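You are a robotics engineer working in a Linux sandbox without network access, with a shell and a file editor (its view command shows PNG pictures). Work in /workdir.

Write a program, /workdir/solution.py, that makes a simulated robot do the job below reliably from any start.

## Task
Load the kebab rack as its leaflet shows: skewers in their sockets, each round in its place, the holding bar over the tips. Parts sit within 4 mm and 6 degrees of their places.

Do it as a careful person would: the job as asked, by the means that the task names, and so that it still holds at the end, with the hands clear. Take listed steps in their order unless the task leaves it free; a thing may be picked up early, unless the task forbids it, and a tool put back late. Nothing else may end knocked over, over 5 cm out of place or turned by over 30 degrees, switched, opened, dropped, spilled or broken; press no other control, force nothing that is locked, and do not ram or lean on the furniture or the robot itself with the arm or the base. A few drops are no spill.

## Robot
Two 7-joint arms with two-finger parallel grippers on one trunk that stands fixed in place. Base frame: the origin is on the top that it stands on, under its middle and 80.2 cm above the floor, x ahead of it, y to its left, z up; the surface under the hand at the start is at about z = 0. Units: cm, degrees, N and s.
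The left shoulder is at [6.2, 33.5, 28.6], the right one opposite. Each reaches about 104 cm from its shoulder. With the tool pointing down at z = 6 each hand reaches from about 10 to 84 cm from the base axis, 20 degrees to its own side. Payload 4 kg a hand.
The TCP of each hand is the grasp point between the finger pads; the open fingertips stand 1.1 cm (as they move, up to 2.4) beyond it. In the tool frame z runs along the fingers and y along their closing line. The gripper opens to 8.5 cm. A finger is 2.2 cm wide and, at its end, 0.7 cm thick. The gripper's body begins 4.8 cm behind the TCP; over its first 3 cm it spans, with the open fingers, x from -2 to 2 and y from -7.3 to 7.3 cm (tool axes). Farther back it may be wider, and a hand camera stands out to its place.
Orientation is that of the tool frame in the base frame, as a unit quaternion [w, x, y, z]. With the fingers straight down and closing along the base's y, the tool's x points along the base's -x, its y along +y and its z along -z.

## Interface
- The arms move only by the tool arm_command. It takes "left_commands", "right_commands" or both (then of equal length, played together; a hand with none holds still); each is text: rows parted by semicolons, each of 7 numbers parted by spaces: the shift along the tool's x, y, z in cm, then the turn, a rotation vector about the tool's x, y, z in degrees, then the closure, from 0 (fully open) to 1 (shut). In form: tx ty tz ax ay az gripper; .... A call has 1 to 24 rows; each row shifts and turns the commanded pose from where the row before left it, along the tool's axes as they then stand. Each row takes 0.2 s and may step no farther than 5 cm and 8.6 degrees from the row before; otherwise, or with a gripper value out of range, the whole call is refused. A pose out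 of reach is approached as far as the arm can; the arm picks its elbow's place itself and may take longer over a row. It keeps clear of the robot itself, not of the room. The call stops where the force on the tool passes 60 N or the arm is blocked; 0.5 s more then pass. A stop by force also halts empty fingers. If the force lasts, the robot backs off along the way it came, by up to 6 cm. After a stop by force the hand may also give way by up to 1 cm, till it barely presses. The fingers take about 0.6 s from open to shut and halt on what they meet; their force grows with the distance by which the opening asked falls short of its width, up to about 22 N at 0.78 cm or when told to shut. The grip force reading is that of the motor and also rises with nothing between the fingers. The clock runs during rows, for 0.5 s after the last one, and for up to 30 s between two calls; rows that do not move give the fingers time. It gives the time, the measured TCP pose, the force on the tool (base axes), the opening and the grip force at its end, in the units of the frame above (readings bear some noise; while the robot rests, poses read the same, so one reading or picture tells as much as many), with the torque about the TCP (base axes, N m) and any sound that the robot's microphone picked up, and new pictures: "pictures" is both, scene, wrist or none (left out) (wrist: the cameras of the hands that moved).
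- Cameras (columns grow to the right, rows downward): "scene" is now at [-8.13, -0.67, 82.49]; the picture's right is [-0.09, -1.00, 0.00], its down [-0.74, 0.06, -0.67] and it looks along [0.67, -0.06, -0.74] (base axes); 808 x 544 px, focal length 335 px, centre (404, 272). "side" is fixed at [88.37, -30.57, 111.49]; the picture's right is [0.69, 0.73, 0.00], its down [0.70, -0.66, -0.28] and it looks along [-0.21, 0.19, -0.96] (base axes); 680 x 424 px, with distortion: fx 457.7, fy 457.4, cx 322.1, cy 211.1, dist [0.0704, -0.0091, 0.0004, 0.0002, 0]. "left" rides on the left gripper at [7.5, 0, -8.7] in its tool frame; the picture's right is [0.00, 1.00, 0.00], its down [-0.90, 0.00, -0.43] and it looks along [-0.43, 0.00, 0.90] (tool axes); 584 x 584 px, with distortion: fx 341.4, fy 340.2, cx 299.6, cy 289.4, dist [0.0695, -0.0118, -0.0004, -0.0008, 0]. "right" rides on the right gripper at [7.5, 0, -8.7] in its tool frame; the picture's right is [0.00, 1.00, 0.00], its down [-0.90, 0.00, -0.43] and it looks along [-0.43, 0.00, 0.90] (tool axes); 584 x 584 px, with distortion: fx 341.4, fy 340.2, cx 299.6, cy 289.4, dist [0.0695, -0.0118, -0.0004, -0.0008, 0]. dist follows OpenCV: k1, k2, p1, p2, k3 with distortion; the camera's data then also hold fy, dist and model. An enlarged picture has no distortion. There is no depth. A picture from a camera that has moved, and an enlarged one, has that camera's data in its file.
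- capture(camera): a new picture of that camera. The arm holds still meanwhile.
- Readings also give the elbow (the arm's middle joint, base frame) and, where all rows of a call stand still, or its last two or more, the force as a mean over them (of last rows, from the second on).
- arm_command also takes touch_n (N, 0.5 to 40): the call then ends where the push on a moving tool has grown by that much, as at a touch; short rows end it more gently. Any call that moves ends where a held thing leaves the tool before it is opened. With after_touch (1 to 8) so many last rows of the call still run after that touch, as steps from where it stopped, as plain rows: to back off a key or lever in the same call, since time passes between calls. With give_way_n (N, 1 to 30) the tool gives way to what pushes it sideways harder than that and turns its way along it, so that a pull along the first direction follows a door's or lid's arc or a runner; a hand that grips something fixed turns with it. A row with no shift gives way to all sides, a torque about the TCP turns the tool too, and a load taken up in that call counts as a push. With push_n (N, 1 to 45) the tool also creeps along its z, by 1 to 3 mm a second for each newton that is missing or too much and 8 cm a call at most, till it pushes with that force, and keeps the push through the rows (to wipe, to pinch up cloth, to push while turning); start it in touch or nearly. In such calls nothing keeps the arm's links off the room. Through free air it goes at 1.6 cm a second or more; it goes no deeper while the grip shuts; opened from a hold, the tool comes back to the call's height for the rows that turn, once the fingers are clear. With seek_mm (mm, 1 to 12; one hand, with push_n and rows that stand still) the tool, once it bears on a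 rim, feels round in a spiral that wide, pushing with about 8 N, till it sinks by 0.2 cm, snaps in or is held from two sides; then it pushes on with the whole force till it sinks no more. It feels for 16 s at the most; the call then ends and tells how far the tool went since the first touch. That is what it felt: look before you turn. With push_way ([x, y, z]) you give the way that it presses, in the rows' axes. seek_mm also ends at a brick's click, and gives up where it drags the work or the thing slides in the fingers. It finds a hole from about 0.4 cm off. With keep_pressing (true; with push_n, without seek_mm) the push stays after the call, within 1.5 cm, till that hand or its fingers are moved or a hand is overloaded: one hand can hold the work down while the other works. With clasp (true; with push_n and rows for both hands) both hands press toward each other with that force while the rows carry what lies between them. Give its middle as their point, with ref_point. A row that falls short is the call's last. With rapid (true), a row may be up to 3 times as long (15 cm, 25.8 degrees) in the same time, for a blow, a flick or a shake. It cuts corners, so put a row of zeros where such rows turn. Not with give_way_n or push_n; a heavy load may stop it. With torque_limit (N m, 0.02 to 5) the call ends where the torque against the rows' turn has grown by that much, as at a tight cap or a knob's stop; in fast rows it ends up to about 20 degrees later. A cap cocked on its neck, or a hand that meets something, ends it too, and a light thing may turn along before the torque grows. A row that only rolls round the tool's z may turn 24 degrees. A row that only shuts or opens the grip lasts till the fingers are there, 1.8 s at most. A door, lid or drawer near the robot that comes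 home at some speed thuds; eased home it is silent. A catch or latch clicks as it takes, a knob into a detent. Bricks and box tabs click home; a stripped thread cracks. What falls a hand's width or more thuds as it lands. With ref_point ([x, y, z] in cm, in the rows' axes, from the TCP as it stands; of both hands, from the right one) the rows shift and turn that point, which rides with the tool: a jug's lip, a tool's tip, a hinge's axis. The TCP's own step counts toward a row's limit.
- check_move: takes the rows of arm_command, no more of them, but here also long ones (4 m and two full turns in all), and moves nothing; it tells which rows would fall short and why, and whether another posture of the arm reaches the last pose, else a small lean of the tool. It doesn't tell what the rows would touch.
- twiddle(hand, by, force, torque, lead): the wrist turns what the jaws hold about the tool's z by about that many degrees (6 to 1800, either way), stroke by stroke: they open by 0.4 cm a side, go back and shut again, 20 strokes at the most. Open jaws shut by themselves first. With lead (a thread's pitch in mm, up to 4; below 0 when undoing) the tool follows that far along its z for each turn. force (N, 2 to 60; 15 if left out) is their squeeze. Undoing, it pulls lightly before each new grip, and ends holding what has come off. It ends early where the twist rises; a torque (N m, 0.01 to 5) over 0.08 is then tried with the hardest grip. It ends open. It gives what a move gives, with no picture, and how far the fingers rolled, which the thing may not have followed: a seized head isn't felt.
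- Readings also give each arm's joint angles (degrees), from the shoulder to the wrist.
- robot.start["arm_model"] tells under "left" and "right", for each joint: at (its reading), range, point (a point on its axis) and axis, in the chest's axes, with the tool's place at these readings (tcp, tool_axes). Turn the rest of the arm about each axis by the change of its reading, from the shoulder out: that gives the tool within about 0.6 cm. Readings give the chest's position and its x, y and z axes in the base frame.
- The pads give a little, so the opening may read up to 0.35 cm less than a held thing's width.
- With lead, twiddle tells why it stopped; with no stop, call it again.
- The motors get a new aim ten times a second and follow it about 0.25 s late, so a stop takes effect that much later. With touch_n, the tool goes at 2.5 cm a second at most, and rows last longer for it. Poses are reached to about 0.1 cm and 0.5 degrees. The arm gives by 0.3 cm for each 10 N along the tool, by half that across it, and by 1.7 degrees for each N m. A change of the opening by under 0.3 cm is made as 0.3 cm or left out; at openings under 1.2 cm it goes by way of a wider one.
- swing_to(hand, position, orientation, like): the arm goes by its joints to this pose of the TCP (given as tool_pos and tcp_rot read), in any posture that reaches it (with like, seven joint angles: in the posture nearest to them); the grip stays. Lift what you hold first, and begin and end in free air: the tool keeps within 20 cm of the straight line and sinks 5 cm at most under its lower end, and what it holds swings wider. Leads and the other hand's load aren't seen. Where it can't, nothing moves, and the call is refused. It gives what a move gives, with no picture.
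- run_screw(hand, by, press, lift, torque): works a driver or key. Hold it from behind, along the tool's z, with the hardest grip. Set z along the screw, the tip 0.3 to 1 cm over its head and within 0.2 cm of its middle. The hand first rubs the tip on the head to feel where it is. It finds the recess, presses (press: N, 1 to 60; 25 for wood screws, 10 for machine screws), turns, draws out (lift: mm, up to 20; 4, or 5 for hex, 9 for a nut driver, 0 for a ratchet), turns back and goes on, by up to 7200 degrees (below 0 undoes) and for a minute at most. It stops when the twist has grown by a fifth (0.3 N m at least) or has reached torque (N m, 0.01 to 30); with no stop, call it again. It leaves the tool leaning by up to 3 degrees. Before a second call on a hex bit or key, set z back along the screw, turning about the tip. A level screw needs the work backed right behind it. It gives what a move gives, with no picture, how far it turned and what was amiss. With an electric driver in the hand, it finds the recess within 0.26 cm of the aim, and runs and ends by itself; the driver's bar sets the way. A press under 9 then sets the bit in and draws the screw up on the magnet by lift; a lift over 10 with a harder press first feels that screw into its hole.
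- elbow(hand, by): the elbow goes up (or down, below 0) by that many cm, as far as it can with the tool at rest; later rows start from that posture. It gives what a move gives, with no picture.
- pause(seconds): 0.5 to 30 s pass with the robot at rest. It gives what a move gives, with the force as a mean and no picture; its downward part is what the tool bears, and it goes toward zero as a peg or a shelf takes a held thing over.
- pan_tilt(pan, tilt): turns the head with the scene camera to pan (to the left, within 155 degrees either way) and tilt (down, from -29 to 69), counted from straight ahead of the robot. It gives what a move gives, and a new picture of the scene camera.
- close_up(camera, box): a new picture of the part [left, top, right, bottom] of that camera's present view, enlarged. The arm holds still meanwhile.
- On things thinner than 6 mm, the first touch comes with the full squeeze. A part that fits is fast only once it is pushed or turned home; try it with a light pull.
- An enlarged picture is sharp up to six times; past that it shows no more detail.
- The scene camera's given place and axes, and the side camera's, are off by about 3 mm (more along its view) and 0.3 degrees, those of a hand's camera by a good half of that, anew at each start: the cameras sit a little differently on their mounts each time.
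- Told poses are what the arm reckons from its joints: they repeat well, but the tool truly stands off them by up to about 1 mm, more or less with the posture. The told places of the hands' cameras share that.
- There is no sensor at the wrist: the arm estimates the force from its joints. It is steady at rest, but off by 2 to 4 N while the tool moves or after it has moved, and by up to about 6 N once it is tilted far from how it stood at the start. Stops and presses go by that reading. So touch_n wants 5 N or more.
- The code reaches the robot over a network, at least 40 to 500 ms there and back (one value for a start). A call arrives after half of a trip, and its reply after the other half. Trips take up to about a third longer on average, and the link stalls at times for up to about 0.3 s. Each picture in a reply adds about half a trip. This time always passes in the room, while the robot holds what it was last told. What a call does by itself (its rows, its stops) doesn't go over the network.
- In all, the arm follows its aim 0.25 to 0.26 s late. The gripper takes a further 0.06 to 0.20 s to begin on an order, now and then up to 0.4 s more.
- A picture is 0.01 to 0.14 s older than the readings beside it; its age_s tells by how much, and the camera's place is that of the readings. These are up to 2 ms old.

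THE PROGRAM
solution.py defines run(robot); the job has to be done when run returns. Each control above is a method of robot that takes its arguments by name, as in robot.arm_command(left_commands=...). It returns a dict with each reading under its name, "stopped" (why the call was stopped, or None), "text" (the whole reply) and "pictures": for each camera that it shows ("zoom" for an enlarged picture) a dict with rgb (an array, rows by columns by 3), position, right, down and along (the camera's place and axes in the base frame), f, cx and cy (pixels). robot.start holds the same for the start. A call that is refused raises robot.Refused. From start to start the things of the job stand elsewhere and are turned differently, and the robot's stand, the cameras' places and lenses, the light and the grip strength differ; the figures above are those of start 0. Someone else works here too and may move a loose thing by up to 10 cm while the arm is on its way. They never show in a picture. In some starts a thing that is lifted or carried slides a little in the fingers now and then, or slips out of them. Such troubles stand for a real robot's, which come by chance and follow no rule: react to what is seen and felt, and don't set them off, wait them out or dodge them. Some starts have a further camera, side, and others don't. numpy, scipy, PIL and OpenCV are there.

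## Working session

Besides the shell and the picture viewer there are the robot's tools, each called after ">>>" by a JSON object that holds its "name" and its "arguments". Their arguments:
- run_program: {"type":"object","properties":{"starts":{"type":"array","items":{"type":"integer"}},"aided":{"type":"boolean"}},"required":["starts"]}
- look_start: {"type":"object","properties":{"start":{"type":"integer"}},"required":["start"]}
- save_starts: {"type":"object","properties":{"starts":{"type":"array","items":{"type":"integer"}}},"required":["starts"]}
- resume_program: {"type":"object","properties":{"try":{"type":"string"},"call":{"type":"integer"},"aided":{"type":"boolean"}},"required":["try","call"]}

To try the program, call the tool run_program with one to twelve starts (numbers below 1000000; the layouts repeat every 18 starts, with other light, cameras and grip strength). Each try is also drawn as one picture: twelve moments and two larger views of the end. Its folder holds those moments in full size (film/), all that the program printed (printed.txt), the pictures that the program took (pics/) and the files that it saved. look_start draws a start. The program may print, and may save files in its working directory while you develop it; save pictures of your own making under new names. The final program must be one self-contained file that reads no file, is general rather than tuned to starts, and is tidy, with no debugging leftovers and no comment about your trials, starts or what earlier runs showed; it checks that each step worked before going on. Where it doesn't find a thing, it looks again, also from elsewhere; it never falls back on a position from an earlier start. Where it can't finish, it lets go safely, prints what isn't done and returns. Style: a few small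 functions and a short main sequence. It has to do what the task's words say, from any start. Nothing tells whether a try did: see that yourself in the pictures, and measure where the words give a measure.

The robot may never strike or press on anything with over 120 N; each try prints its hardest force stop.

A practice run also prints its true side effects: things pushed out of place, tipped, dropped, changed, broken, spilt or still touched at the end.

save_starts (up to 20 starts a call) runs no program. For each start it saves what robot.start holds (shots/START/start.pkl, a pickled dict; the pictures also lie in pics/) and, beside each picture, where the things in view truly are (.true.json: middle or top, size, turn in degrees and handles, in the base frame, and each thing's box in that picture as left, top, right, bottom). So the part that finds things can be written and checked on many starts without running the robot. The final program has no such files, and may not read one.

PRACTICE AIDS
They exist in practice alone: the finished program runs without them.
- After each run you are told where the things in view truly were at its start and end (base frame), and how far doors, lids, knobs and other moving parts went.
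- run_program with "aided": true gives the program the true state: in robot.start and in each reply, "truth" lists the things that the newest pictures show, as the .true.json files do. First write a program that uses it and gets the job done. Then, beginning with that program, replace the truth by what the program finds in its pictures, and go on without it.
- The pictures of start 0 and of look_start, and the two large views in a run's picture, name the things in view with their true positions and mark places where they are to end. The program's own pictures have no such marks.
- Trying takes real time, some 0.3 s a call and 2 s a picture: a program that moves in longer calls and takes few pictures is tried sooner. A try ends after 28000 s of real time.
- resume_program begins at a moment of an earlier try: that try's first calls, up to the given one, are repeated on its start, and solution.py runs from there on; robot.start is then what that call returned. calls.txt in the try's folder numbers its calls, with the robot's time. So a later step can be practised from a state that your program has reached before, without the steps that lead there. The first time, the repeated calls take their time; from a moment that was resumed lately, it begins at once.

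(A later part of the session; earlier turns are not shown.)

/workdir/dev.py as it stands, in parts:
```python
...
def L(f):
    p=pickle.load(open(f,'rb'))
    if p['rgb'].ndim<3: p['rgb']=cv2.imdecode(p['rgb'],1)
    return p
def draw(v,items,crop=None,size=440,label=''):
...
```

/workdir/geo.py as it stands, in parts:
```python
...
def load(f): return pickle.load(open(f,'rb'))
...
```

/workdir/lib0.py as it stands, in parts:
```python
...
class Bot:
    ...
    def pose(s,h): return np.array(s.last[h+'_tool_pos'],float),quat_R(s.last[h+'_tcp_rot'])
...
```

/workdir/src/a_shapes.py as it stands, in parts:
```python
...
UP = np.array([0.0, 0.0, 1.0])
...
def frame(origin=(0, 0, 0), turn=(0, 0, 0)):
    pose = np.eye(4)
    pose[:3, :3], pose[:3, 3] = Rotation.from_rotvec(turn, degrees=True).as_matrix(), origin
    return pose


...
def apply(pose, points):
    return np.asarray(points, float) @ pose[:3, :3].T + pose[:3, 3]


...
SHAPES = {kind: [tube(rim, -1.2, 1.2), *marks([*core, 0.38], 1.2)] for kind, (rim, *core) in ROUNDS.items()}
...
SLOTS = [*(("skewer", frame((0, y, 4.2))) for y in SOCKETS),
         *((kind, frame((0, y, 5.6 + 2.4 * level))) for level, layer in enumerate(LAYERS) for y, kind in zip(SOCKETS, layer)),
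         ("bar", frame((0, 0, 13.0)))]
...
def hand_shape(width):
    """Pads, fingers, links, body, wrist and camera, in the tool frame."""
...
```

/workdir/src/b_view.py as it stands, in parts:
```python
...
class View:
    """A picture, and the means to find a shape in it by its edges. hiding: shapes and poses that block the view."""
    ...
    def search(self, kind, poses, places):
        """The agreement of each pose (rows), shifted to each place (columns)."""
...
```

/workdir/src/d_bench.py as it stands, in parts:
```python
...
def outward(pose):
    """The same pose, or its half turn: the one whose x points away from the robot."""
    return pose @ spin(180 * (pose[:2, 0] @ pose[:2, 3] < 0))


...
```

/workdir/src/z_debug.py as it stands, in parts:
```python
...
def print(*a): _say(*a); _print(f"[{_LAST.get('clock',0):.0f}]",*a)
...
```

>>> {"name": "run_program", "arguments": {"starts": [0,5,13,12], "aided": true}}

```text
start 0: the program ran to its end; ended at 641 s after 268 calls; force stops 0; side effects: none; picture: runs/017_start0/film.png
truly, at the start (base frame, cm): steel skewer middle [67.5, 16.0, 7.8], turned 90.0 degrees; steel skewer middle [67.5, 23.0, 7.8], turned 90.0 degrees; steel skewer middle [67.5, 30.0, 7.8], turned 90.0 degrees; corn round middle [75.7, -26.5, 2.2], turned -61.0 degrees; onion round middle [43.0, -30.4, 2.2], turned 38.0 degrees; zucchini round middle [73.3, -52.9, 1.9], turned -155.0 degrees; sausage round middle [59.2, -29.6, 2.2], turned 109.0 degrees; corn round middle [46.6, -21.4, 2.2], turned -177.0 degrees; sausage round middle [46.9, -10.1, 2.2], turned 56.0 degrees; zucchini round middle [48.3, -41.8, 2.2], turned 82.0 degrees; sausage round middle [64.3, -45.6, 2.2], turned 89.0 degrees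; onion round middle [74.6, -15.5, 2.2], turned -74.0 degrees; holding bar middle [52.5, 23.0, 2.6], turned 90.0 degrees; kebab leaflet middle [27.0, -11.6, 13.3], turned 93.0 degrees; kebab rack middle [58.5, -7.0, 7.6], turned 90.0 degrees; blue prep board middle [59.0, -7.0, 1.7], turned 90.0 degrees
truly, at the end (base frame, cm): steel skewer middle [58.5, -14.0, 8.4], turned 20.0 degrees; steel skewer middle [58.5, -7.0, 8.4], turned -17.0 degrees; steel skewer middle [58.5, 0.0, 8.4], turned -20.0 degrees; corn round middle [58.5, -7.1, 8.0], turned 79.0 degrees; onion round middle [58.5, 0.0, 10.4], turned 78.0 degrees; zucchini round middle [58.5, -14.1, 10.4], turned 3.0 degrees; sausage round middle [58.6, -0.1, 8.0], turned 127.0 degrees; corn round middle [58.6, -14.0, 5.6], turned 177.0 degrees; sausage round middle [58.6, -14.0, 8.0], turned -54.0 degrees; zucchini round middle [58.6, -0.1, 5.6], turned -88.0 degrees; sausage round middle [64.3, -45.6, 2.2], turned 89.0 degrees; onion round middle [58.5, -7.0, 5.6], turned -122.0 degrees; holding bar middle [52.5, 23.0, 2.6], turned 90.0 degrees; tea towel middle [25.2, -47.9, 2.3], its own corners [[35.9, -48.9, 0.3], [29.6, -38.6, 0.4], [29.6, -45.0, 6.1], [12.4, -63.4, 0.8]], 23% lying open
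[230] Trying again: the onion has moved.
[424] Trying again: the corn does not sit in its place.
[451] Trying again: no corn is in reach.
[494] Trying again: no corn is in sight.
[640] The rack is loaded.

start 5: the program ran to its end; ended at 455 s after 197 calls; force stops 0; side effects: none; picture: runs/017_start5/film.png
truly, at the start (base frame, cm): steel skewer middle [67.5, 36.0, 7.8], turned 90.0 degrees; steel skewer middle [67.5, 43.0, 7.8], turned 90.0 degrees; steel skewer middle [67.5, 50.0, 7.8], turned 90.0 degrees; corn round middle [43.1, -26.4, 2.2], turned -114.0 degrees; onion round middle [66.7, -31.7, 2.2], turned 161.0 degrees; zucchini round middle [48.0, 3.1, 2.2], turned -169.0 degrees; sausage round middle [62.1, -6.9, 2.2], turned -31.0 degrees; corn round middle [44.8, 15.4, 2.2], turned 159.0 degrees; sausage round middle [75.7, -1.0, 2.2], turned 140.0 degrees; zucchini round middle [75.3, -14.7, 2.2], turned -86.0 degrees; sausage round middle [43.4, -19.3, 2.2], turned -4.0 degrees; onion round middle [70.3, 15.0, 2.2], turned -135.0 degrees; holding bar middle [52.5, 43.0, 2.6], turned 90.0 degrees; kebab leaflet middle [27.9, 8.7, 13.3], turned 90.0 degrees; tea towel middle [25.2, -27.9, 2.3], its own corners [[35.9, -28.9, 0.3], [29.6, -18.6, 0.4], [29.6, -25.0, 6.1], [12.4, -43.4, 0.8]], 23% lying open; kebab rack middle [58.5, 13.0, 7.6], turned 90.0 degrees
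truly, at the end (base frame, cm): steel skewer middle [58.5, 6.0, 8.4], turned 61.0 degrees; steel skewer middle [58.5, 13.0, 8.4], turned 70.0 degrees; steel skewer middle [57.4, 33.7, 2.5], turned -22.0 degrees; corn round middle [58.5, 6.0, 5.6], turned -109.0 degrees; onion round middle [66.7, -31.7, 2.2], turned 161.0 degrees; zucchini round middle [58.5, 5.9, 10.4], turned -56.0 degrees; sausage round middle [55.5, -10.8, 2.2], turned -33.0 degrees; corn round middle [46.9, 11.6, 3.2], turned -76.0 degrees; sausage round middle [58.5, 5.9, 8.0], turned -125.0 degrees; zucchini round middle [75.3, -14.7, 2.2], turned -86.0 degrees; sausage round middle [43.4, -19.3, 2.2], turned -4.0 degrees; onion round middle [58.5, 13.1, 5.6], turned 116.0 degrees; holding bar middle [52.5, 43.0, 2.6], turned 90.0 degrees; tea towel middle [25.2, -27.9, 2.3], its own corners [[35.9, -28.9, 0.3], [29.6, -18.6, 0.4], [29.6, -25.0, 6.1], [12.4, -43.4, 0.8]], 23% lying open
[135] Trying again: the skewer has left the fingers.
[142] Trying again: no skewer is in reach.
[174] Trying again: no skewer is in reach.
[233] Trying again: the corn has left the fingers.
[335] Trying again: the sausage has moved.
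[380] Trying again: no corn is in reach.
[391] Trying again: no corn is in reach.
[400] Trying again: no corn is in reach.
[454] The rack is loaded.

start 13: the program ran to its end; ended at 670 s after 285 calls; force stops 0; side effects: none; picture: runs/017_start13/film.png
truly, at the start (base frame, cm): steel skewer middle [43.5, 30.7, 7.8], turned 135.0 degrees; steel skewer middle [38.5, 35.7, 7.8], turned 135.0 degrees; steel skewer middle [33.6, 40.7, 7.8], turned 135.0 degrees; corn round middle [63.9, 16.3, 2.2], turned 118.0 degrees; onion round middle [88.2, -8.9, 2.2], turned 133.0 degrees; zucchini round middle [81.0, -26.3, 2.2], turned 80.0 degrees; sausage round middle [89.3, -19.2, 2.2], turned 117.0 degrees; corn round middle [51.3, -7.4, 2.2], turned 42.0 degrees; sausage round middle [56.1, -10.6, 2.2], turned -47.0 degrees; zucchini round middle [70.0, -2.4, 2.2], turned 166.0 degrees; sausage round middle [61.4, -20.6, 2.2], turned -62.0 degrees; onion round middle [69.0, 9.2, 2.2], turned -20.0 degrees; holding bar middle [27.9, 25.1, 2.6], turned 135.0 degrees; kebab leaflet middle [29.3, -17.7, 13.3], turned 148.0 degrees; kebab rack middle [53.4, 8.1, 7.6], turned 135.0 degrees; blue prep board middle [53.7, 8.5, 1.7], turned 135.0 degrees
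truly, at the end (base frame, cm): steel skewer middle [58.3, 3.2, 8.4], turned 117.0 degrees; steel skewer middle [53.4, 8.2, 8.4], turned 50.0 degrees; steel skewer middle [48.4, 13.0, 8.4], turned 42.0 degrees; corn round middle [58.3, 3.2, 5.6], turned 124.0 degrees; onion round middle [48.4, 13.0, 10.4], turned -133.0 degrees; zucchini round middle [58.3, 3.1, 10.4], turned 9.0 degrees; sausage round middle [53.3, 8.2, 10.4], turned 111.0 degrees; corn round middle [53.3, 8.2, 8.0], turned -63.0 degrees; sausage round middle [58.3, 3.1, 8.0], turned -31.0 degrees; zucchini round middle [48.4, 13.0, 5.6], turned -135.0 degrees; sausage round middle [48.5, 13.0, 8.0], turned 94.0 degrees; onion round middle [53.4, 8.2, 5.6], turned -47.0 degrees; holding bar middle [53.3, 8.1, 13.0], turned 135.0 degrees; tea towel middle [58.7, -44.3, 2.3], its own corners [[67.0, -37.5, 0.3], [55.3, -34.6, 0.4], [59.8, -39.2, 6.1], [60.7, -64.4, 0.8]], 23% lying open; kebab leaflet middle [29.3, -17.7, 13.3], turned 148.0 degrees
[340] Trying again: the zucchini has moved.
[670] The rack is loaded.

start 12: the program ran to its end; ended at 740 s after 319 calls; force stops 0; side effects: none; picture: runs/017_start12/film.png
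truly, at the start (base frame, cm): steel skewer middle [62.5, 21.0, 7.8], turned 90.0 degrees; steel skewer middle [62.5, 28.0, 7.8], turned 90.0 degrees; steel skewer middle [62.5, 35.0, 7.8], turned 90.0 degrees; corn round middle [67.4, -30.4, 2.2], turned -37.0 degrees; onion round middle [46.2, -22.7, 2.2], turned 66.0 degrees; zucchini round middle [53.3, -36.1, 2.2], turned 140.0 degrees; sausage round middle [71.1, -17.2, 2.2], turned -171.0 degrees; corn round middle [65.3, -45.9, 2.2], turned -92.0 degrees; sausage round middle [52.4, -47.7, 2.0], turned 112.0 degrees; zucchini round middle [44.0, -14.1, 2.2], turned -1.0 degrees; sausage round middle [60.4, -39.9, 2.2], turned -150.0 degrees; onion round middle [67.9, -10.2, 2.2], turned 94.0 degrees; holding bar middle [47.5, 28.0, 2.6], turned 90.0 degrees; kebab leaflet middle [22.9, -5.1, 13.3], turned 90.0 degrees; kebab rack middle [53.5, -2.0, 7.6], turned 90.0 degrees; blue prep board middle [54.0, -2.0, 1.7], turned 90.0 degrees
truly, at the end (base frame, cm): steel skewer middle [53.5, -9.0, 8.4], turned 32.0 degrees; steel skewer middle [53.5, -2.0, 8.4], turned 51.0 degrees; steel skewer middle [53.5, 5.0, 8.4], turned -74.0 degrees; corn round middle [53.5, -8.9, 5.6], turned 104.0 degrees; onion round middle [53.5, 5.0, 10.4], turned 46.0 degrees; zucchini round middle [53.5, -9.1, 10.4], turned -54.0 degrees; sausage round middle [53.6, -9.0, 8.0], turned -158.0 degrees; corn round middle [53.5, -2.1, 8.0], turned -35.0 degrees; sausage round middle [53.6, -2.0, 10.4], turned -72.0 degrees; zucchini round middle [53.5, 4.9, 5.6], turned -97.0 degrees; sausage round middle [53.5, 4.9, 8.0], turned 24.0 degrees; onion round middle [53.6, -2.0, 5.6], turned -113.0 degrees; holding bar middle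 [53.5, -2.1, 13.0], turned 90.0 degrees; tea towel middle [20.2, -42.9, 2.3], its own corners [[30.9, -43.9, 0.3], [24.6, -33.6, 0.4], [24.6, -40.0, 6.1], [7.4, -58.4, 0.8]], 23% lying open
[740] The rack is loaded.
```

```bash
cd /workdir; cut -c1-215 runs/017_start5/log.txt | grep -v "spot\|survey" | sed -e 's/the commanded pose.*\] \[\([0-9]*\.[0-9]*, \)/ [\1/' | head -120
```

```text
[35|11]   locate #6 rack 0.47 [58.26 13.02  0.56] tilt 0 err [-0.24  0.02  0.56] truetilt 0 yawerr 0.0
[35|11] PLAN 2s skewer [67.54 36.23  3.57] left lean 0 h -60 -> -100 [-0.  -7.   4.2] drop 0.0 
[68|13]   locate #7 skewer 0.41 [67.3  43.12  3.66] tilt 0 err [-0.2   0.12  0.06] truetilt 0
[68|13]   locate #7 skewer 0.57 [67.4  35.93  3.95] tilt 0 err [-0.1  -0.07  0.35] truetilt 0
[73|16]   fit #8 skewer 0.50 moved [ 0.06 -0.06  0.12] tilt 0.0 err [-0.04 -0.13  0.47] truetilt 0
[80|21]   fit #10 skewer 0.57 moved [ 0.12 -0.06 -0.16] tilt 0.6 err [-0.19  0.03  0.36] truetilt 0
[80|21]   fit #10 rack 0.38 moved [-0.01 -0.07  0.01] tilt 0.0 err [-0.25 -0.06  0.56] truetilt 0 yawerr 0.4
[87|25]   lower True off [-0.03  0.01  0.2 ] F [-0.6, 2.0, -1.1] open 0.61 J [23. 47. -9. 69.  8. 65. 67.]
[90|28]   fit #11 skewer 0.34 moved [-0.04 -0.1  -0.17] tilt 0.0 err [-0.15  0.03  0.4 ] truetilt 0
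[90|28] PLAN 1s skewer [67.3  43.12  3.66] left lean 0 h -70 -> -90 [-0.   0.   4.2] drop 0.0 
[96|30]   locate #12 skewer 0.53 [67.33 42.98  3.78] tilt 0 err [-0.17 -0.02  0.18] truetilt 0
[96|30]   locate #12 skewer 0.42 [67.3  50.06  3.78] tilt 0 err [-0.2   0.06  0.18] truetilt 0
[101|33]   fit #13 skewer 0.49 moved [ 0.1  -0.12  0.32] tilt 0.0 err [-0.07 -0.14  0.5 ] truetilt 0
[108|38]   fit #15 skewer 0.67 moved [ 0.08  0.07 -0.03] tilt 0.2 err [-0.1  -0.19  0.5 ] truetilt 0
[108|38]   fit #15 rack 0.41 moved [ 0.11 -0.01 -0.24] tilt 0.0 err [-0.15 -0.07  0.33] truetilt 0 yawerr 0.3
[114|42]   lower True off [-0.01  0.07  0.14] F [-2.4, 0.4, -0.2] open 0.61 J [17. 44. -7. 77.  5. 60. 66.]
[117|45]   fit #16 skewer 0.39 moved [ 0.   -0.11 -0.16] tilt 0.0 err [-0.15  0.04  0.17] truetilt 0
[117|45] PLAN 2s skewer [67.3  50.06  3.78] left lean 0 h 40 -> -80 [-0.   7.   4.2] drop 0.0 
[124|47]   locate #17 skewer 0.55 [67.58 49.93  3.86] tilt 0 err [ 0.08 -0.07  0.26] truetilt 0
[129|50]   fit #18 skewer 0.45 moved [0.08 0.13 0.22] tilt 0.0 err [0.16 0.05 0.48] truetilt 0
[135|53]    ! arm_command left stopped in row 10 (left hand): the held thing left the tool; the commanded pose is now the measured one ['stopped in row 10 (left hand): the held thing left the tool; the commanded pos
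[135|53] Trying again: the skewer has left the fingers.
[142|61] Trying again: no skewer is in reach.
[174|67] Trying again: no skewer is in reach.
[207|69] SKIP skewer
[207|73] PLAN 5s corn [44.68 15.31  2.44] right lean 25 h 120 -> 90 [-0.  -7.   5.6] drop 2.0 
[222|76]   locate #31 corn 0.68 [44.79 15.37  2.64] tilt 0 err [-0.01 -0.03  0.44] truetilt 0
[226|79]   fit #32 corn 0.53 moved [-0.   -0.01 -0.27] tilt 0.0 err [-0.01 -0.04  0.18] truetilt 0
[233|82]    ! arm_command right stopped in row 9 (right hand): the held thing left the tool; the commanded pose is now the measured one ['heard: thud', 'stopped in row 9 (right hand): the held thing left the tool; t
[233|82] Trying again: the corn has left the fingers.
[242|90] PLAN 6s corn [ 43.35 -26.7    2.34] left lean 25 h -120 -> -110 [-0.  -7.   5.6] drop 2.0 
[260|93]   locate #37 sausage 0.51 [ 43.23 -19.42   3.26] tilt 0 err [-0.17 -0.12  1.06] truetilt 0
[260|93]   locate #37 corn 0.49 [ 42.93 -26.34   3.39] tilt 0 err [-0.17  0.06  1.19] truetilt 0
[264|96]   fit #38 corn 0.58 moved [-0.01 -0.05 -0.23] tilt 0.0 err [-0.17  0.01  0.97] truetilt 0
[272|101]   fit #40 corn 0.34 moved [ 0.07 -0.02 -0.24] tilt 0.1 err [-0.22 -0.03  0.72] truetilt 0
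[272|101]   fit #40 rack 0.43 moved [0.01 0.2  0.27] tilt 0.0 err [-0.14  0.14  0.6 ] truetilt 0 yawerr 0.0
[281|105]   lower True off [-0.06 -0.03  2.07] F [-1.0, 2.0, 0.9] open 4.28 J [ -1.  54. -31.  72.  -0.  59.  92.]
[284|108]   fit #41 corn 0.47 moved [0.03 0.12 0.77] tilt 0.0 err [-0.21  0.03  1.37] truetilt 0
[284|108] PLAN 3s onion [70.43 15.12  2.24] left lean 25 h 30 -> -80 [0.  0.  5.6] drop 2.0 
[292|110]   locate #42 onion 0.50 [70.15 14.81  1.53] tilt 0 err [-0.15 -0.19 -0.67] truetilt 0
[296|113]   fit #43 onion 0.46 moved [0.02 0.08 0.39] tilt 0.0 err [-0.13 -0.1  -0.28] truetilt 0
[304|118]   fit #45 onion 0.31 moved [0.37 0.12 0.87] tilt 0.2 err [-0.1  -0.04  0.53] truetilt 0
[304|118]   fit #45 rack 0.33 moved [-0.17 -0.14 -0.37] tilt 0.0 err [-0.31 -0.    0.23] truetilt 0 yawerr 0.2
[313|122]   lower True off [-0.01 -0.08  1.91] F [-0.8, 0.8, 1.0] open 4.2 J [ -9.  46. -26.  93. -10.  36.  79.]
[316|125]   fit #46 onion 0.33 moved [-0.22 -0.03  0.14] tilt 0.0 err [-0.09 -0.03  0.38] truetilt 0
[316|125] PLAN 3s sausage [62.31 -6.96  2.31] right lean 25 h 90 -> 90 [ 0. -7.  8.] drop 0.4 
[331|129]   locate #47 sausage 0.69 [62.11 -6.88  2.58] tilt 0 err [0.01 0.02 0.38] truetilt 0
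[335|132]   fit #48 sausage 0.00 moved [ 0.04 -0.02  0.25] tilt 0.0 err [6.65 3.91 0.63] truetilt 0
[335|132] Trying again: the sausage has moved.
[344|140] PLAN 3s sausage [75.94 -0.94  2.29] right lean 25 h -10 -> 90 [ 0. -7.  8.] drop 0.4 
[357|143]   locate #53 sausage 0.61 [75.84 -1.02  2.61] tilt 0 err [ 0.14 -0.02  0.41] truetilt 0
[361|146]   fit #54 sausage 0.52 moved [ 0.02  0.02 -0.26] tilt 0.0 err [ 0.15 -0.    0.16] truetilt 0
[368|151]   fit #56 sausage 0.26 moved [ 0.02 -0.04  0.26] tilt 0.3 err [0.07 0.07 0.41] truetilt 0
[368|151]   fit #56 rack 0.36 moved [ 0.31 -0.12 -0.12] tilt 0.0 err [-0.   -0.12  0.11] truetilt 0 yawerr 0.0
[378|155]   lower True off [0.06 0.06 0.67] F [-1.1, 0.5, -2.0] open 3.36 J [  7.  56. -40.  72.  15.  47.  53.]
[380|158]   fit #57 sausage 0.47 moved [0.03 0.03 0.08] tilt 0.0 err [0.03 0.01 0.18] truetilt 0
[380|158] Trying again: no corn is in reach.
[391|166] Trying again: no corn is in reach.
[400|172] Trying again: no corn is in reach.
[409|174] SKIP corn
[409|178] PLAN 2s zucchini [48.09  3.02  2.27] right lean 25 h -20 -> 90 [-0.  -7.  10.4] drop 0.0 
[422|180]   locate #70 zucchini 0.85 [48.1   3.06  2.21] tilt 0 err [ 0.1  -0.04  0.01] truetilt 0
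[426|183]   fit #71 zucchini 0.70 moved [ 0.02 -0.13 -0.13] tilt 0.0 err [ 0.11  0.03 -0.11] truetilt 0
[434|188]   fit #73 zucchini 0.35 moved [ 0.23 -0.16 -0.3 ] tilt 0.2 err [ 0.03 -0.09 -0.42] truetilt 0
[434|188]   fit #73 rack 0.32 moved [ 0.   -0.03 -0.07] tilt 0.0 err [ 0.   -0.15  0.04] truetilt 0 yawerr 0.1
[442|192]   lower True off [-0.02 -0.07 -0.32] F [0.7, -0.2, -1.2] open 3.89 J [ -0.  62. -60.  72.  37.  53.  40.]
[445|195]   fit #74 zucchini 0.59 moved [ 0.01 -0.   -0.14] tilt 0.0 err [ 0.02 -0.06 -0.1 ] truetilt 0
[454|197] The rack is loaded.
[454|197] cpu 223
```

```bash
cd /workdir && f() { cut -c1-200 $1 | grep -v "spot\|survey"; }; f runs/017_start0/log.txt | awk -F'[[|]' '$2>205 && $2<260 || $2>395 && $2<455'; for s in 0 13 12; do echo == $s; grep -c "lower True" runs/017_start$s/log.txt; grep "lower False\| ! \|PUT DOWN\|bar" runs/017_start$s/log.txt | grep -v spot | sed -e 's/the commanded pose.*\] \[\([0-9]*\.[0-9]*, [-0-9.]*, [-0-9.]*\] \[\)/ [\1/' | cut -c1-220; done
```

```text
[225|86]   locate #27 corn 0.46 [ 75.56 -26.13   2.41] tilt 0 err [-0.14  0.37  0.21] truetilt 0
[225|86]   locate #27 onion 0.60 [ 74.49 -15.33   2.55] tilt 0 err [-0.11  0.17  0.35] truetilt 0
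[230|89]   fit #28 onion 0.01 moved [ 0.06 -0.07  0.12] tilt 0.0 err [ 6.16 -6.    0.47] truetilt 0
[230|89] Trying again: the onion has moved.
[240|97] PLAN 4s onion [67.99 -9.06  2.12] right lean 17 h 10 -> -40 [-0.  -0.   5.6] drop 3.6 
[256|99]   locate #33 onion 0.53 [68.36 -9.27  2.49] tilt 0 err [-0.04  0.13  0.29] truetilt 0
[399|160]   fit #49 corn 0.44 moved [ 0.05  0.01 -0.19] tilt 0.0 err [0.06 0.07 0.29] truetilt 0
[409|165]   fit #51 corn 0.32 moved [-0.11  0.13 -0.1 ] tilt 0.3 err [-0.1   0.21  0.23] truetilt 0
[409|165]   fit #51 rack 0.32 moved [-0.08  0.1   0.19] tilt 0.0 err [-0.08  0.08 -0.34] truetilt 0 yawerr -0.0
[421|169]   lower True off [-0.04  0.01  0.53] F [1.8, 3.1, 0.4] open 4.41 J [-10.  53. -44.  84.  14.  45.  64.]
[424|172]   fit #52 corn 0.50 moved [-0.   -0.05  0.85] tilt 0.0 err [-0.09  0.13  0.51] truetilt 0
[424|172] Trying again: the corn does not sit in its place.
[451|184] Trying again: no corn is in reach.
== 0
11
[538|224]    ! arm_command right stopped in row 15 (right hand): the force on the tool changed by as much as was asked;  [58.56, -0.46, 10.4] [0.2, 1.6, 1.4] open 3.32 [ 10.  49. -19.  80. -14.  44.  78.]
== 13
13
[501|198]    ! arm_command right stopped in row 4 (right hand): the force on the tool changed by as much as was asked;  [48.79, 12.54, 18.6] [0.3, 0.1, -2.6] open 3.4 [ 18.  47. -35.  73.   3.  54.  62.]
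[501|198]   lower False off [ 0.23 -0.04  8.75] F [0.3, 0.1, -2.6] open 3.4 J [ 18.  47. -35.  73.   3.  54.  62.]
[619|260] PLAN 1s bar [27.39 25.12  2.76] right lean 0 h 135 -> 135 [-0.  0. 13.] drop 0.0 
[625|262]   locate #79 bar 0.72 [28.03 25.09  2.62] tilt 0 err [ 0.13 -0.01  0.02] truetilt 0 yawerr -0.0
[630|265]   fit #80 bar 0.88 moved [-0.01 -0.02  0.  ] tilt 0.2 err [ 0.13 -0.03  0.03] truetilt 0 yawerr -0.1
[639|269]   fit #81 bar 0.81 moved [-0.19 -0.01 -0.  ] tilt 0.2 err [ 0.1  -0.06 -0.02] truetilt 0 yawerr -0.1
[647|273]    ! arm_command right stopped in row 3 (right hand): the force on the tool changed by as much as was asked;  [53.47, 8.16, 15.71] [1.7, -2.1, -2.1] open 2.6 [ 29.  54. -32.  54.  26.  77.  81.]
[647|273]   lower False off [ 0.   -0.08  1.17] F [1.7, -2.1, -2.1] open 2.6 J [ 29.  54. -32.  54.  26.  77.  81.]
[650|276]   fit #82 bar 0.80 moved [0.04 0.03 0.02] tilt 0.2 err [ 0.05 -0.05 -0.03] truetilt 0 yawerr 0.0
[661|283]   fit #83 bar 0.75 moved [-0.07 -0.   -0.  ] tilt 0.1 err [0.1  0.01 0.02] truetilt 0 yawerr -0.1
== 12
13
[96|26]    ! arm_command left stopped in row 7 (left hand): the force on the tool changed by as much as was asked;  [53.7, -8.98, 14.7] [-1.8, -1.0, 1.4] open 0.59 [ 33.  54. -23.  53.  20.  76.  78.]
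[96|26]   lower False off [-0.08 -0.12  2.35] F [-1.8, -1.0, 1.4] open 0.59 J [ 33.  54. -23.  53.  20.  76.  78.]
[177|69]    ! arm_command left stopped in row 8 (left hand): the force on the tool changed by as much as was asked;  [53.45, 5.11, 14.63] [-0.5, -0.7, 0.7] open 0.59 [ 22.  42. -16.  77.  12.  63.  51.]
[177|69]   lower False off [0.01 0.12 2.14] F [-0.5, -0.7, 0.7] open 0.59 J [ 22.  42. -16.  77.  12.  63.  51.]
[369|152]    ! arm_command right stopped in row 6 (right hand): the force on the tool changed by as much as was asked;  [53.79, -9.81, 19.08] [-0.3, -0.3, 2.1] open 3.39 [ -5.  34. -27.  92. -12.  49.  80.]
[369|152]   lower False off [ 0.36 -0.06  8.52] F [-0.3, -0.3, 2.1] open 3.39 J [ -5.  34. -27.  92. -12.  49.  80.]
[415|176]    ! arm_command right stopped in row 8 (right hand): the force on the tool changed by as much as was asked;  [53.78, -2.75, 18.8] [0.6, 1.0, 2.3] open 4.21 [  3.  45. -31.  74.  -4.  64.  86.]
[415|176]   lower False off [-0.   -0.03  8.47] F [0.6, 1.0, 2.3] open 4.21 J [  3.  45. -31.  74.  -4.  64.  86.]
[508|221]    ! arm_command right stopped in row 9 (right hand): the force on the tool changed by as much as was asked;  [53.45, -9.54, 18.58] [1.5, 0.2, 1.5] open 3.86 [  1.  35. -25.  88.  -3.  53.  70.]
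[508|221]   lower False off [-0.05 -0.02  5.67] F [1.5, 0.2, 1.5] open 3.86 J [  1.  35. -25.  88.  -3.  53.  70.]
[582|256] PLAN 4s onion [ 46.   -22.86   0.7 ] left lean 0 h 10 -> -40 [-11.3   -8.83   2.16] drop 0.0 PUT DOWN
[606|265]    ! arm_command left stopped in row 2 (left hand): the force on the tool changed by as much as was asked;  [41.89, -10.95, 4.48] [-0.9, -1.1, 2.8] open 4.21 [ 37.  54. -26.  78.  26.  54. -28.]
[616|269] PLAN 6s onion [ 41.67 -11.13   0.7 ] left lean 0 h -40 -> -140 [-11.35   3.17   2.16] drop 0.0 PUT DOWN
[644|278]    ! arm_command left stopped in row 2 (left hand): the force on the tool changed by as much as was asked;  [41.92, 1.04, 4.5] [-0.1, -1.4, 1.4] open 4.21 [ 13.  54. -49.  98.  50.  53.  58.]
[692|299] PLAN 1s bar [48.15 27.53  2.64] left lean 0 h -90 -> -90 [ 0.  0. 13.] drop 0.0 
[708|303]   locate #83 bar 0.50 [47.58 28.08  2.57] tilt 0 err [ 0.08  0.08 -0.03] truetilt 0 yawerr -0.2
[712|306]   fit #84 bar 0.78 moved [-0.02  0.03 -0.08] tilt 0.1 err [ 0.06  0.11 -0.11] truetilt 0 yawerr -0.3
[721|310]   fit #85 bar 0.67 moved [ 0.03 -0.04  0.01] tilt 0.4 err [ 0.04  0.09 -0.1 ] truetilt 0 yawerr -0.2
[732|317]   fit #86 bar 0.76 moved [ 0.   -0.   -0.17] tilt 0.2 err [ 0.01  0.14 -0.07] truetilt 0 yawerr -0.1
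```

```bash
cd /workdir && cat > stat.py <<'E'
import re,sys,glob,numpy as np,collections
D=collections.defaultdict(list)
for d in sys.argv[1:]:
  for f in glob.glob(f'runs/{d}*/log.txt'):
    prev=''
    for l in open(f):
        m=re.search(r'(fit|locate) #(\d+) (\w+) (-?[\d.]+) .*err \[(.*?)\]',l)
        if m:
            k=m[3]; e=np.array(m[5].split(),float)
            ph=m[1] if m[1]=='locate' else 'rack' if k=='rack' else 'seat' if prev=='lower' else 'grasp' if prev=='locate' else 'held'
            if np.linalg.norm(e[:2])<1.5: D[ph,k].append((float(m[4]),*e,f.split('/')[1]+'#'+m[2]))
            if ph=='rack' and prev=='held': D['rel',last[0]].append((last[2],*(last[1]-e),f.split('/')[1]+'#'+m[2]))
            prev=ph; last=(k,e,float(m[4]))
        elif 'lower True' in l: prev='lower'
for k in sorted(D):
    a=np.array([x[:4] for x in D[k]]); r=np.hypot(a[:,1],a[:,2])
    print(f'{k[0]:7s}{k[1]:9s} n={len(a):3d} score min {a[:,0].min():.2f} ({D[k][a[:,0].argmin()][4][2:]}) med {np.median(a[:,0]):.2f} xy med {np.median(r):.2f} max {r.max():.2f} ({D[k][r.argmax()][4][2:]}) z {a[:,3].mean():.2f} [{a[:,3].min():.2f},{a[:,3].max():.2f}]')
E
mv stat.py logstat.py; python logstat.py 017
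```

```text
grasp  bar       n=  2 score min 0.78 (7_start12#84) med 0.83 xy med 0.13 max 0.13 (7_start13#80) z -0.04 [-0.11,0.03]
grasp  corn      n=  8 score min 0.41 (7_start12#27) med 0.51 xy med 0.14 max 0.21 (7_start12#27) z 0.34 [-0.02,0.97]
grasp  onion     n=  9 score min 0.46 (7_start12#32) med 0.55 xy med 0.13 max 0.19 (7_start13#32) z 0.09 [-0.28,0.27]
grasp  sausage   n=  9 score min 0.50 (7_start12#68) med 0.60 xy med 0.15 max 0.37 (7_start12#68) z 0.27 [-0.06,0.41]
grasp  skewer    n= 12 score min 0.42 (7_start12#20) med 0.48 xy med 0.16 max 0.34 (7_start0#18) z -0.03 [-0.45,0.50]
grasp  zucchini  n=  7 score min 0.57 (7_start12#61) med 0.69 xy med 0.12 max 0.19 (7_start12#61) z -0.03 [-0.11,0.05]
held   bar       n=  3 score min 0.67 (7_start12#85) med 0.80 xy med 0.10 max 0.12 (7_start13#81) z -0.05 [-0.10,-0.02]
held   corn      n=  8 score min 0.23 (7_start12#51) med 0.30 xy med 0.22 max 0.26 (7_start12#51) z 0.18 [-0.20,0.72]
held   onion     n=  7 score min 0.29 (7_start13#34) med 0.31 xy med 0.16 max 0.28 (7_start12#34) z 0.03 [-0.38,0.53]
held   sausage   n= 11 score min 0.26 (7_start5#56) med 0.35 xy med 0.18 max 0.31 (7_start0#74) z 0.33 [-0.09,0.72]
held   skewer    n= 13 score min 0.47 (7_start13#15) med 0.57 xy med 0.19 max 0.27 (7_start0#10) z -0.10 [-0.43,0.50]
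held   zucchini  n=  8 score min 0.32 (7_start12#39) med 0.38 xy med 0.19 max 0.31 (7_start0#41) z -0.16 [-0.42,0.24]
locate bar       n=  2 score min 0.50 (7_start12#83) med 0.61 xy med 0.12 max 0.13 (7_start13#79) z -0.00 [-0.03,0.02]
locate corn      n= 10 score min 0.46 (7_start0#27) med 0.61 xy med 0.14 max 0.40 (7_start0#27) z 0.52 [0.21,1.19]
locate onion     n= 21 score min 0.00 (7_start13#69) med 0.51 xy med 0.17 max 0.51 (7_start13#69) z 0.05 [-1.50,0.46]
locate rack      n=  4 score min 0.42 (7_start13#6) med 0.45 xy med 0.17 max 0.24 (7_start5#6) z 0.17 [-0.00,0.56]
locate sausage   n= 19 score min 0.48 (7_start12#26) med 0.61 xy med 0.17 max 0.42 (7_start12#26) z 0.53 [0.15,1.06]
locate skewer    n= 20 score min 0.41 (7_start12#14) med 0.56 xy med 0.18 max 0.36 (7_start12#19) z -0.03 [-0.29,0.35]
locate zucchini  n= 14 score min 0.06 (7_start12#55) med 0.71 xy med 0.14 max 0.96 (7_start12#55) z 0.17 [0.01,0.32]
rack   rack      n= 50 score min 0.20 (7_start0#79) med 0.34 xy med 0.16 max 0.39 (7_start12#63) z 0.03 [-0.53,0.60]
rel    bar       n=  3 score min 0.67 (7_start12#85) med 0.80 xy med 0.10 max 0.21 (7_start13#81) z -0.11 [-0.21,-0.05]
rel    corn      n=  8 score min 0.23 (7_start12#51) med 0.30 xy med 0.19 max 0.32 (7_start12#53) z 0.12 [-0.06,0.57]
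rel    onion     n=  7 score min 0.29 (7_start13#34) med 0.31 xy med 0.12 max 0.21 (7_start5#45) z -0.00 [-0.12,0.30]
rel    sausage   n= 11 score min 0.26 (7_start5#56) med 0.35 xy med 0.18 max 0.31 (7_start0#74) z 0.28 [-0.03,1.18]
rel    skewer    n= 13 score min 0.47 (7_start13#15) med 0.57 xy med 0.08 max 0.13 (7_start5#15) z -0.09 [-0.25,0.17]
rel    zucchini  n=  8 score min 0.32 (7_start12#39) med 0.38 xy med 0.14 max 0.32 (7_start12#63) z -0.21 [-0.46,0.28]
seat   bar       n=  2 score min 0.75 (7_start13#83) med 0.76 xy med 0.12 max 0.14 (7_start12#86) z -0.03 [-0.07,0.02]
seat   corn      n=  7 score min 0.45 (7_start13#26) med 0.48 xy med 0.19 max 0.21 (7_start5#41) z 0.66 [0.20,1.37]
seat   onion     n=  7 score min 0.33 (7_start5#46) med 0.39 xy med 0.09 max 0.17 (7_start12#82) z 0.46 [0.06,0.69]
seat   sausage   n=  9 score min 0.40 (7_start0#75) med 0.49 xy med 0.11 max 0.19 (7_start12#71) z 0.24 [-0.18,0.38]
seat   skewer    n= 11 score min 0.34 (7_start13#11) med 0.39 xy med 0.26 max 0.32 (7_start0#11) z -0.16 [-0.55,0.40]
seat   zucchini  n=  7 score min 0.53 (7_start12#66) med 0.59 xy med 0.13 max 0.20 (7_start0#80) z -0.01 [-0.10,0.09]
```

```bash
cd /workdir && cat > lg.sh <<'E'
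#!/bin/sh
# lg.sh run from to
grep -v " spot " runs/$1/log.txt | sed -e 's/; the commanded pose.*\] \[\([0-9]*\.[0-9]*, [-0-9.]*, [-0-9.]*\] \[\)/ [\1/' -e 's/the force on the tool changed by as much as was asked/TOUCH/' -e 's/arm_command //' -e 's/  */ /g' -e 's/\[ /[/g' | awk -F'[[|]' -v a=$2 -v b=$3 '$2>=a && $2<=b' | cut -c1-190
E
chmod +x lg.sh; ./lg.sh 017_start12 80 112; ./lg.sh 017_start12 165 192; ./lg.sh 017_start12 352 430; ./lg.sh 017_start12 490 690 | grep -v "fit.*rack"
```

```text
[81|18] fit #8 skewer 0.47 moved [-0.01 0.01 -0.09] tilt 0.0 err [-0.03 0.09 -0.12] truetilt 0
[89|23] fit #10 skewer 0.54 moved [-0.13 -0.02 0.02] tilt 0.2 err [0.22 0.14 -0.17] truetilt 0
[89|23] fit #10 rack 0.39 moved [0.3 0.19 -0.17] tilt 0.0 err [0.17 0.04 -0.08] truetilt 0 yawerr -0.2
[96|26] ! left stopped in row 7 (left hand): TOUCH [53.7, -8.98, 14.7] [-1.8, -1.0, 1.4] open 0.59 [33. 54. -23. 53. 20. 76. 78.]
[96|26] lower False off [-0.08 -0.12 2.35] F [-1.8, -1.0, 1.4] open 0.59 J [33. 54. -23. 53. 20. 76. 78.]
[99|30] fit #12 skewer 0.56 moved [-0.01 -0.01 -0.01] tilt 0.4 err [0.21 0.11 -0.13] truetilt 0
[99|30] fit #12 rack 0.38 moved [0.02 -0. 0.01] tilt 0.0 err [0.19 0.04 -0.07] truetilt 0 yawerr -0.2
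[107|34] lower True off [0.02 -0.01 0.1 ] F [-1.8, -0.5, 0.2] open 0.59 J [32. 55. -23. 56. 20. 72. 78.]
[110|37] fit #13 skewer 0.39 moved [-0.02 -0.11 -0.11] tilt 0.0 err [0.25 0.12 -0.18] truetilt 0
[110|37] PLAN 2s skewer [62.51 28.09 3.49] left lean 0 h -70 -> -110 [0. 0. 4.2] drop 0.0 
[170|66] fit #22 skewer 0.64 moved [-0.03 0.09 0.09] tilt 0.2 err [0.06 0.04 -0.07] truetilt 0
[170|66] fit #22 rack 0.50 moved [-0.12 -0.01 0.13] tilt 0.0 err [-0. 0.08 0.18] truetilt 0 yawerr -0.2
[177|69] ! left stopped in row 8 (left hand): TOUCH [53.45, 5.11, 14.63] [-0.5, -0.7, 0.7] open 0.59 [22. 42. -16. 77. 12. 63. 51.]
[177|69] lower False off [0.01 0.12 2.14] F [-0.5, -0.7, 0.7] open 0.59 J [22. 42. -16. 77. 12. 63. 51.]
[180|73] fit #24 skewer 0.63 moved [0.04 0.01 -0.05] tilt 0.3 err [0.04 0.04 -0.07] truetilt 0
[180|73] fit #24 rack 0.47 moved [-0.04 -0.02 -0.01] tilt 0.0 err [-0.04 0.06 0.17] truetilt 0 yawerr -0.3
[188|77] lower True off [0. -0.01 0.02] F [-1.3, -1.5, -0.2] open 0.59 J [21. 43. -16. 80. 13. 58. 51.]
[191|80] fit #25 skewer 0.54 moved [0. -0.06 -0.31] tilt 0.0 err [0. 0.11 -0.14] truetilt 0
[191|80] PLAN 3s corn [68.98 -31.44 1.77] right lean 25 h -50 -> 90 [0. -7. 5.6] drop 2.0 
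[355|144] fit #42 sausage 0.55 moved [0.03 0.04 -0.22] tilt 0.0 err [-0.13 0.07 0.31] truetilt 0
[362|149] fit #44 sausage 0.34 moved [0.25 0.02 -0.06] tilt 0.7 err [-0.19 0.03 0.21] truetilt 1
[362|149] fit #44 rack 0.29 moved [-0.07 -0.15 -0.01] tilt 0.0 err [-0.12 -0.13 0.14] truetilt 0 yawerr -0.1
[369|152] ! right stopped in row 6 (right hand): TOUCH [53.79, -9.81, 19.08] [-0.3, -0.3, 2.1] open 3.39 [-5. 34. -27. 92. -12. 49. 80.]
[369|152] lower False off [0.36 -0.06 8.52] F [-0.3, -0.3, 2.1] open 3.39 J [-5. 34. -27. 92. -12. 49. 80.]
[372|156] fit #46 sausage 0.38 moved [-0.01 -0.01 -0. ] tilt 0.3 err [-0.16 0.06 0.2 ] truetilt 0
[372|156] fit #46 rack 0.28 moved [-0.05 0. 0. ] tilt 0.0 err [-0.17 -0.12 0.14] truetilt 0 yawerr -0.1
[383|160] lower True off [-0.03 0.02 0.6 ] F [1.2, 0.3, 1.7] open 3.39 J [-5. 42. -27. 96. -10. 39. 83.]
[386|163] fit #47 sausage 0.49 moved [0.09 0.08 0.17] tilt 0.0 err [-0.1 -0.05 0.31] truetilt 0
[386|163] PLAN 2s corn [66.35 -46.7 2.34] right lean 25 h 50 -> 110 [-0. -0. 8.] drop 0.0 
[394|165] locate #48 corn 0.61 [65.26 -45.83 2.72] tilt 0 err [-0.04 0.07 0.52] truetilt 0
[394|165] locate #48 sausage 0.66 [60.63 -40.07 2.96] tilt 0 err [0.23 -0.17 0.76] truetilt 0
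[398|168] fit #49 corn 0.48 moved [-0.04 0.06 -0.2 ] tilt 0.0 err [-0.08 0.13 0.32] truetilt 0
[408|173] fit #51 corn 0.23 moved [-0.15 0.01 -0.18] tilt 0.4 err [-0.26 -0.02 0.12] truetilt 1
[408|173] fit #51 rack 0.29 moved [-0. -0.16 -0.08] tilt 0.0 err [-0.17 -0.29 0.06] truetilt 0 yawerr -0.1
[415|176] ! right stopped in row 8 (right hand): TOUCH [53.78, -2.75, 18.8] [0.6, 1.0, 2.3] open 4.21 [3. 45. -31. 74. -4. 64. 86.]
[415|176] lower False off [-0. -0.03 8.47] F [0.6, 1.0, 2.3] open 4.21 J [3. 45. -31. 74. -4. 64. 86.]
[419|180] fit #53 corn 0.24 moved [0.01 -0.02 0.05] tilt 0.1 err [-0.24 0.02 0.2 ] truetilt 0
[419|180] fit #53 rack 0.30 moved [-0.01 -0. -0.01] tilt 0.0 err [-0.18 -0.29 0.06] truetilt 0 yawerr -0.2
[430|184] lower True off [-0.06 0.06 0.18] F [-0.1, 3.0, 4.3] open 4.21 J [3. 51. -30. 80. -2. 52. 89.]
[500|218] fit #63 zucchini 0.37 moved [0.07 -0.2 -0.16] tilt 0.2 err [-0.23 -0.07 -0.17] truetilt 0
[508|221] ! right stopped in row 9 (right hand): TOUCH [53.45, -9.54, 18.58] [1.5, 0.2, 1.5] open 3.86 [1. 35. -25. 88. -3. 53. 70.]
[508|221] lower False off [-0.05 -0.02 5.67] F [1.5, 0.2, 1.5] open 3.86 J [1. 35. -25. 88. -3. 53. 70.]
[511|225] fit #65 zucchini 0.41 moved [0.01 -0.19 -0.2 ] tilt 0.3 err [-0.26 -0.11 -0.33] truetilt 1
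[521|229] lower True off [-0.12 -0.1 -0.03] F [0.8, 0.2, 1.8] open 3.82 J [2. 40. -24. 92. -1. 46. 70.]
[524|232] fit #66 zucchini 0.53 moved [-0.01 0.18 -0.05] tilt 0.0 err [-0.19 -0.04 0.05] truetilt 0
[524|232] PLAN 1s sausage [52.5 -47.65 2.39] right lean 25 h -90 -> 90 [-0. 0. 10.4] drop 0.4 
[534|235] locate #67 sausage 0.62 [52.5 -48.2 2.47] tilt 32 err [0.1 -0.4 0.57] truetilt 33
[539|238] fit #68 sausage 0.50 moved [0.02 -0.08 -0.21] tilt 35.6 err [0.13 -0.35 0.34] truetilt 33
[551|244] fit #70 sausage 0.34 moved [-0.15 -0.2 -0.2 ] tilt 0.2 err [-0.24 -0.08 0.24] truetilt 4
[562|248] lower True off [-0.01 0.04 0.37] F [-0.2, 0.7, 1.3] open 3.43 J [0. 43. -29. 92. -12. 38. 79.]
[564|251] fit #71 sausage 0.54 moved [0.08 0.17 0.32] tilt 0.0 err [-0.18 -0.05 0.36] truetilt 0
[564|251] PLAN 3s onion [46.13 -22.71 2.47] left lean 25 h 0 -> -90 [-0. 7. 10.4] drop 0.0 
[582|256] locate #72 onion 0.47 [46. -22.86 0.7 ] tilt 0 err [-0.2 -0.16 -1.5 ] truetilt 0
[582|256] PLAN 4s onion [46. -22.86 0.7 ] left lean 0 h 10 -> -40 [-11.3 -8.83 2.16] drop 0.0 PUT DOWN
[590|258] locate #73 onion 0.56 [46.24 -22.85 2.43] tilt 0 err [0.04 -0.15 0.23] truetilt 0
[596|261] fit #74 onion 0.55 moved [0. 0.03 -0.16] tilt 0.0 err [0.04 -0.12 0.07] truetilt 0
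[606|265] ! left stopped in row 2 (left hand): TOUCH [41.89, -10.95, 4.48] [-0.9, -1.1, 2.8] open 4.21 [37. 54. -26. 78. 26. 54. -28.]
[609|267] PLAN 3s onion [42. -11. 2.2] left lean 25 h 10 -> -90 [-0. 7. 10.4] drop 0.0 
[616|269] locate #75 onion 0.49 [41.67 -11.13 0.7 ] tilt 0 err [-0.23 -0.23 -1.5 ] truetilt 0
[616|269] PLAN 6s onion [41.67 -11.13 0.7 ] left lean 0 h -40 -> -140 [-11.35 3.17 2.16] drop 0.0 PUT DOWN
[626|271] locate #76 onion 0.54 [41.91 -11.07 2.46] tilt 0 err [0.01 -0.17 0.26] truetilt 0
[631|274] fit #77 onion 0.54 moved [0.01 0.07 -0.18] tilt 0.0 err [0.02 -0.11 0.07] truetilt 0
[644|278] ! left stopped in row 2 (left hand): TOUCH [41.92, 1.04, 4.5] [-0.1, -1.4, 1.4] open 4.21 [13. 54. -49. 98. 50. 53. 58.]
[646|280] PLAN 3s onion [42. 1. 2.2] right lean 17 h -30 -> 100 [-0. 7. 10.4] drop 0.0 
[664|284] locate #78 onion 0.51 [42.11 1.03 2.6 ] tilt 0 err [0.11 -0.07 0.4 ] truetilt 0
[668|287] fit #79 onion 0.54 moved [0.01 0.01 -0.23] tilt 0.0 err [0.12 -0.06 0.16] truetilt 0
[678|292] fit #81 onion 0.31 moved [-0.06 -0.13 -0.14] tilt 0.2 err [-0.16 0.02 -0.06] truetilt 0
[689|296] lower True off [-0.02 -0.04 0.13] F [0.9, 0.2, 1.6] open 4.21 J [5. 57. -54. 74. 34. 59. 44.]
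```

```bash
cd /workdir && cat >> dev.py <<'E'
def toolpose(p,h=None):
    h=h or p['cam']; P=frame(p[h+'_tool_pos']); P[:3,:3]=Rotation.from_quat(np.roll(p[h+'_tcp_rot'],-1)).as_matrix(); return P
def handview(p):
    o=p[p['cam']+'_opening']; return View(p,[(hand_shape(o-0.15*(o>1))[:9],toolpose(p))])
def truerack(run):
    for f in sorted(glob.glob(f'/workdir/runs/{run}/*.pkl')):
        for t in pickle.load(open(f,'rb'))['truth']:
            if t['name']=='kebab rack': return outward(frame((*t['centre'][:2],0),(t['yaw']-90)*UP))
def loaded(p,rack):
    sh=list(SHAPES['rack'])
    for kind,slot in SLOTS:
        c=apply(rack@slot,(0,0,4.2*(kind=='skewer')))
        if any(kind in t['name'] and np.linalg.norm(t['centre']-c)<0.6 for t in p['truth']):
            sh+=[(x,y+slot[1,3],*s,lo+slot[2,3],hi+slot[2,3]) for x,y,*s,lo,hi in SHAPES[kind]]
    return sh
E
python - <<'E'
from dev import *
R='017_start12'; rack=truerack(R); T=[]
for n in (50,62):
    p=L(f'runs/{R}/{n:03d}.pkl'); v=handview(p); T.append(draw(v,[(loaded(p,rack),rack)],crop=(0,0,584,584),size=760,label=str(n)))
for n in (51,63):
    p=L(f'runs/{R}/{n:03d}.pkl'); v=handview(p); T.append(draw(v,[],crop=(0,0,584,584),size=380,label=str(n)))
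cv2.imwrite('v/a.png',np.hstack([T[0],T[1],np.vstack(T[2:])]))
E
```

```text
(no output)
```

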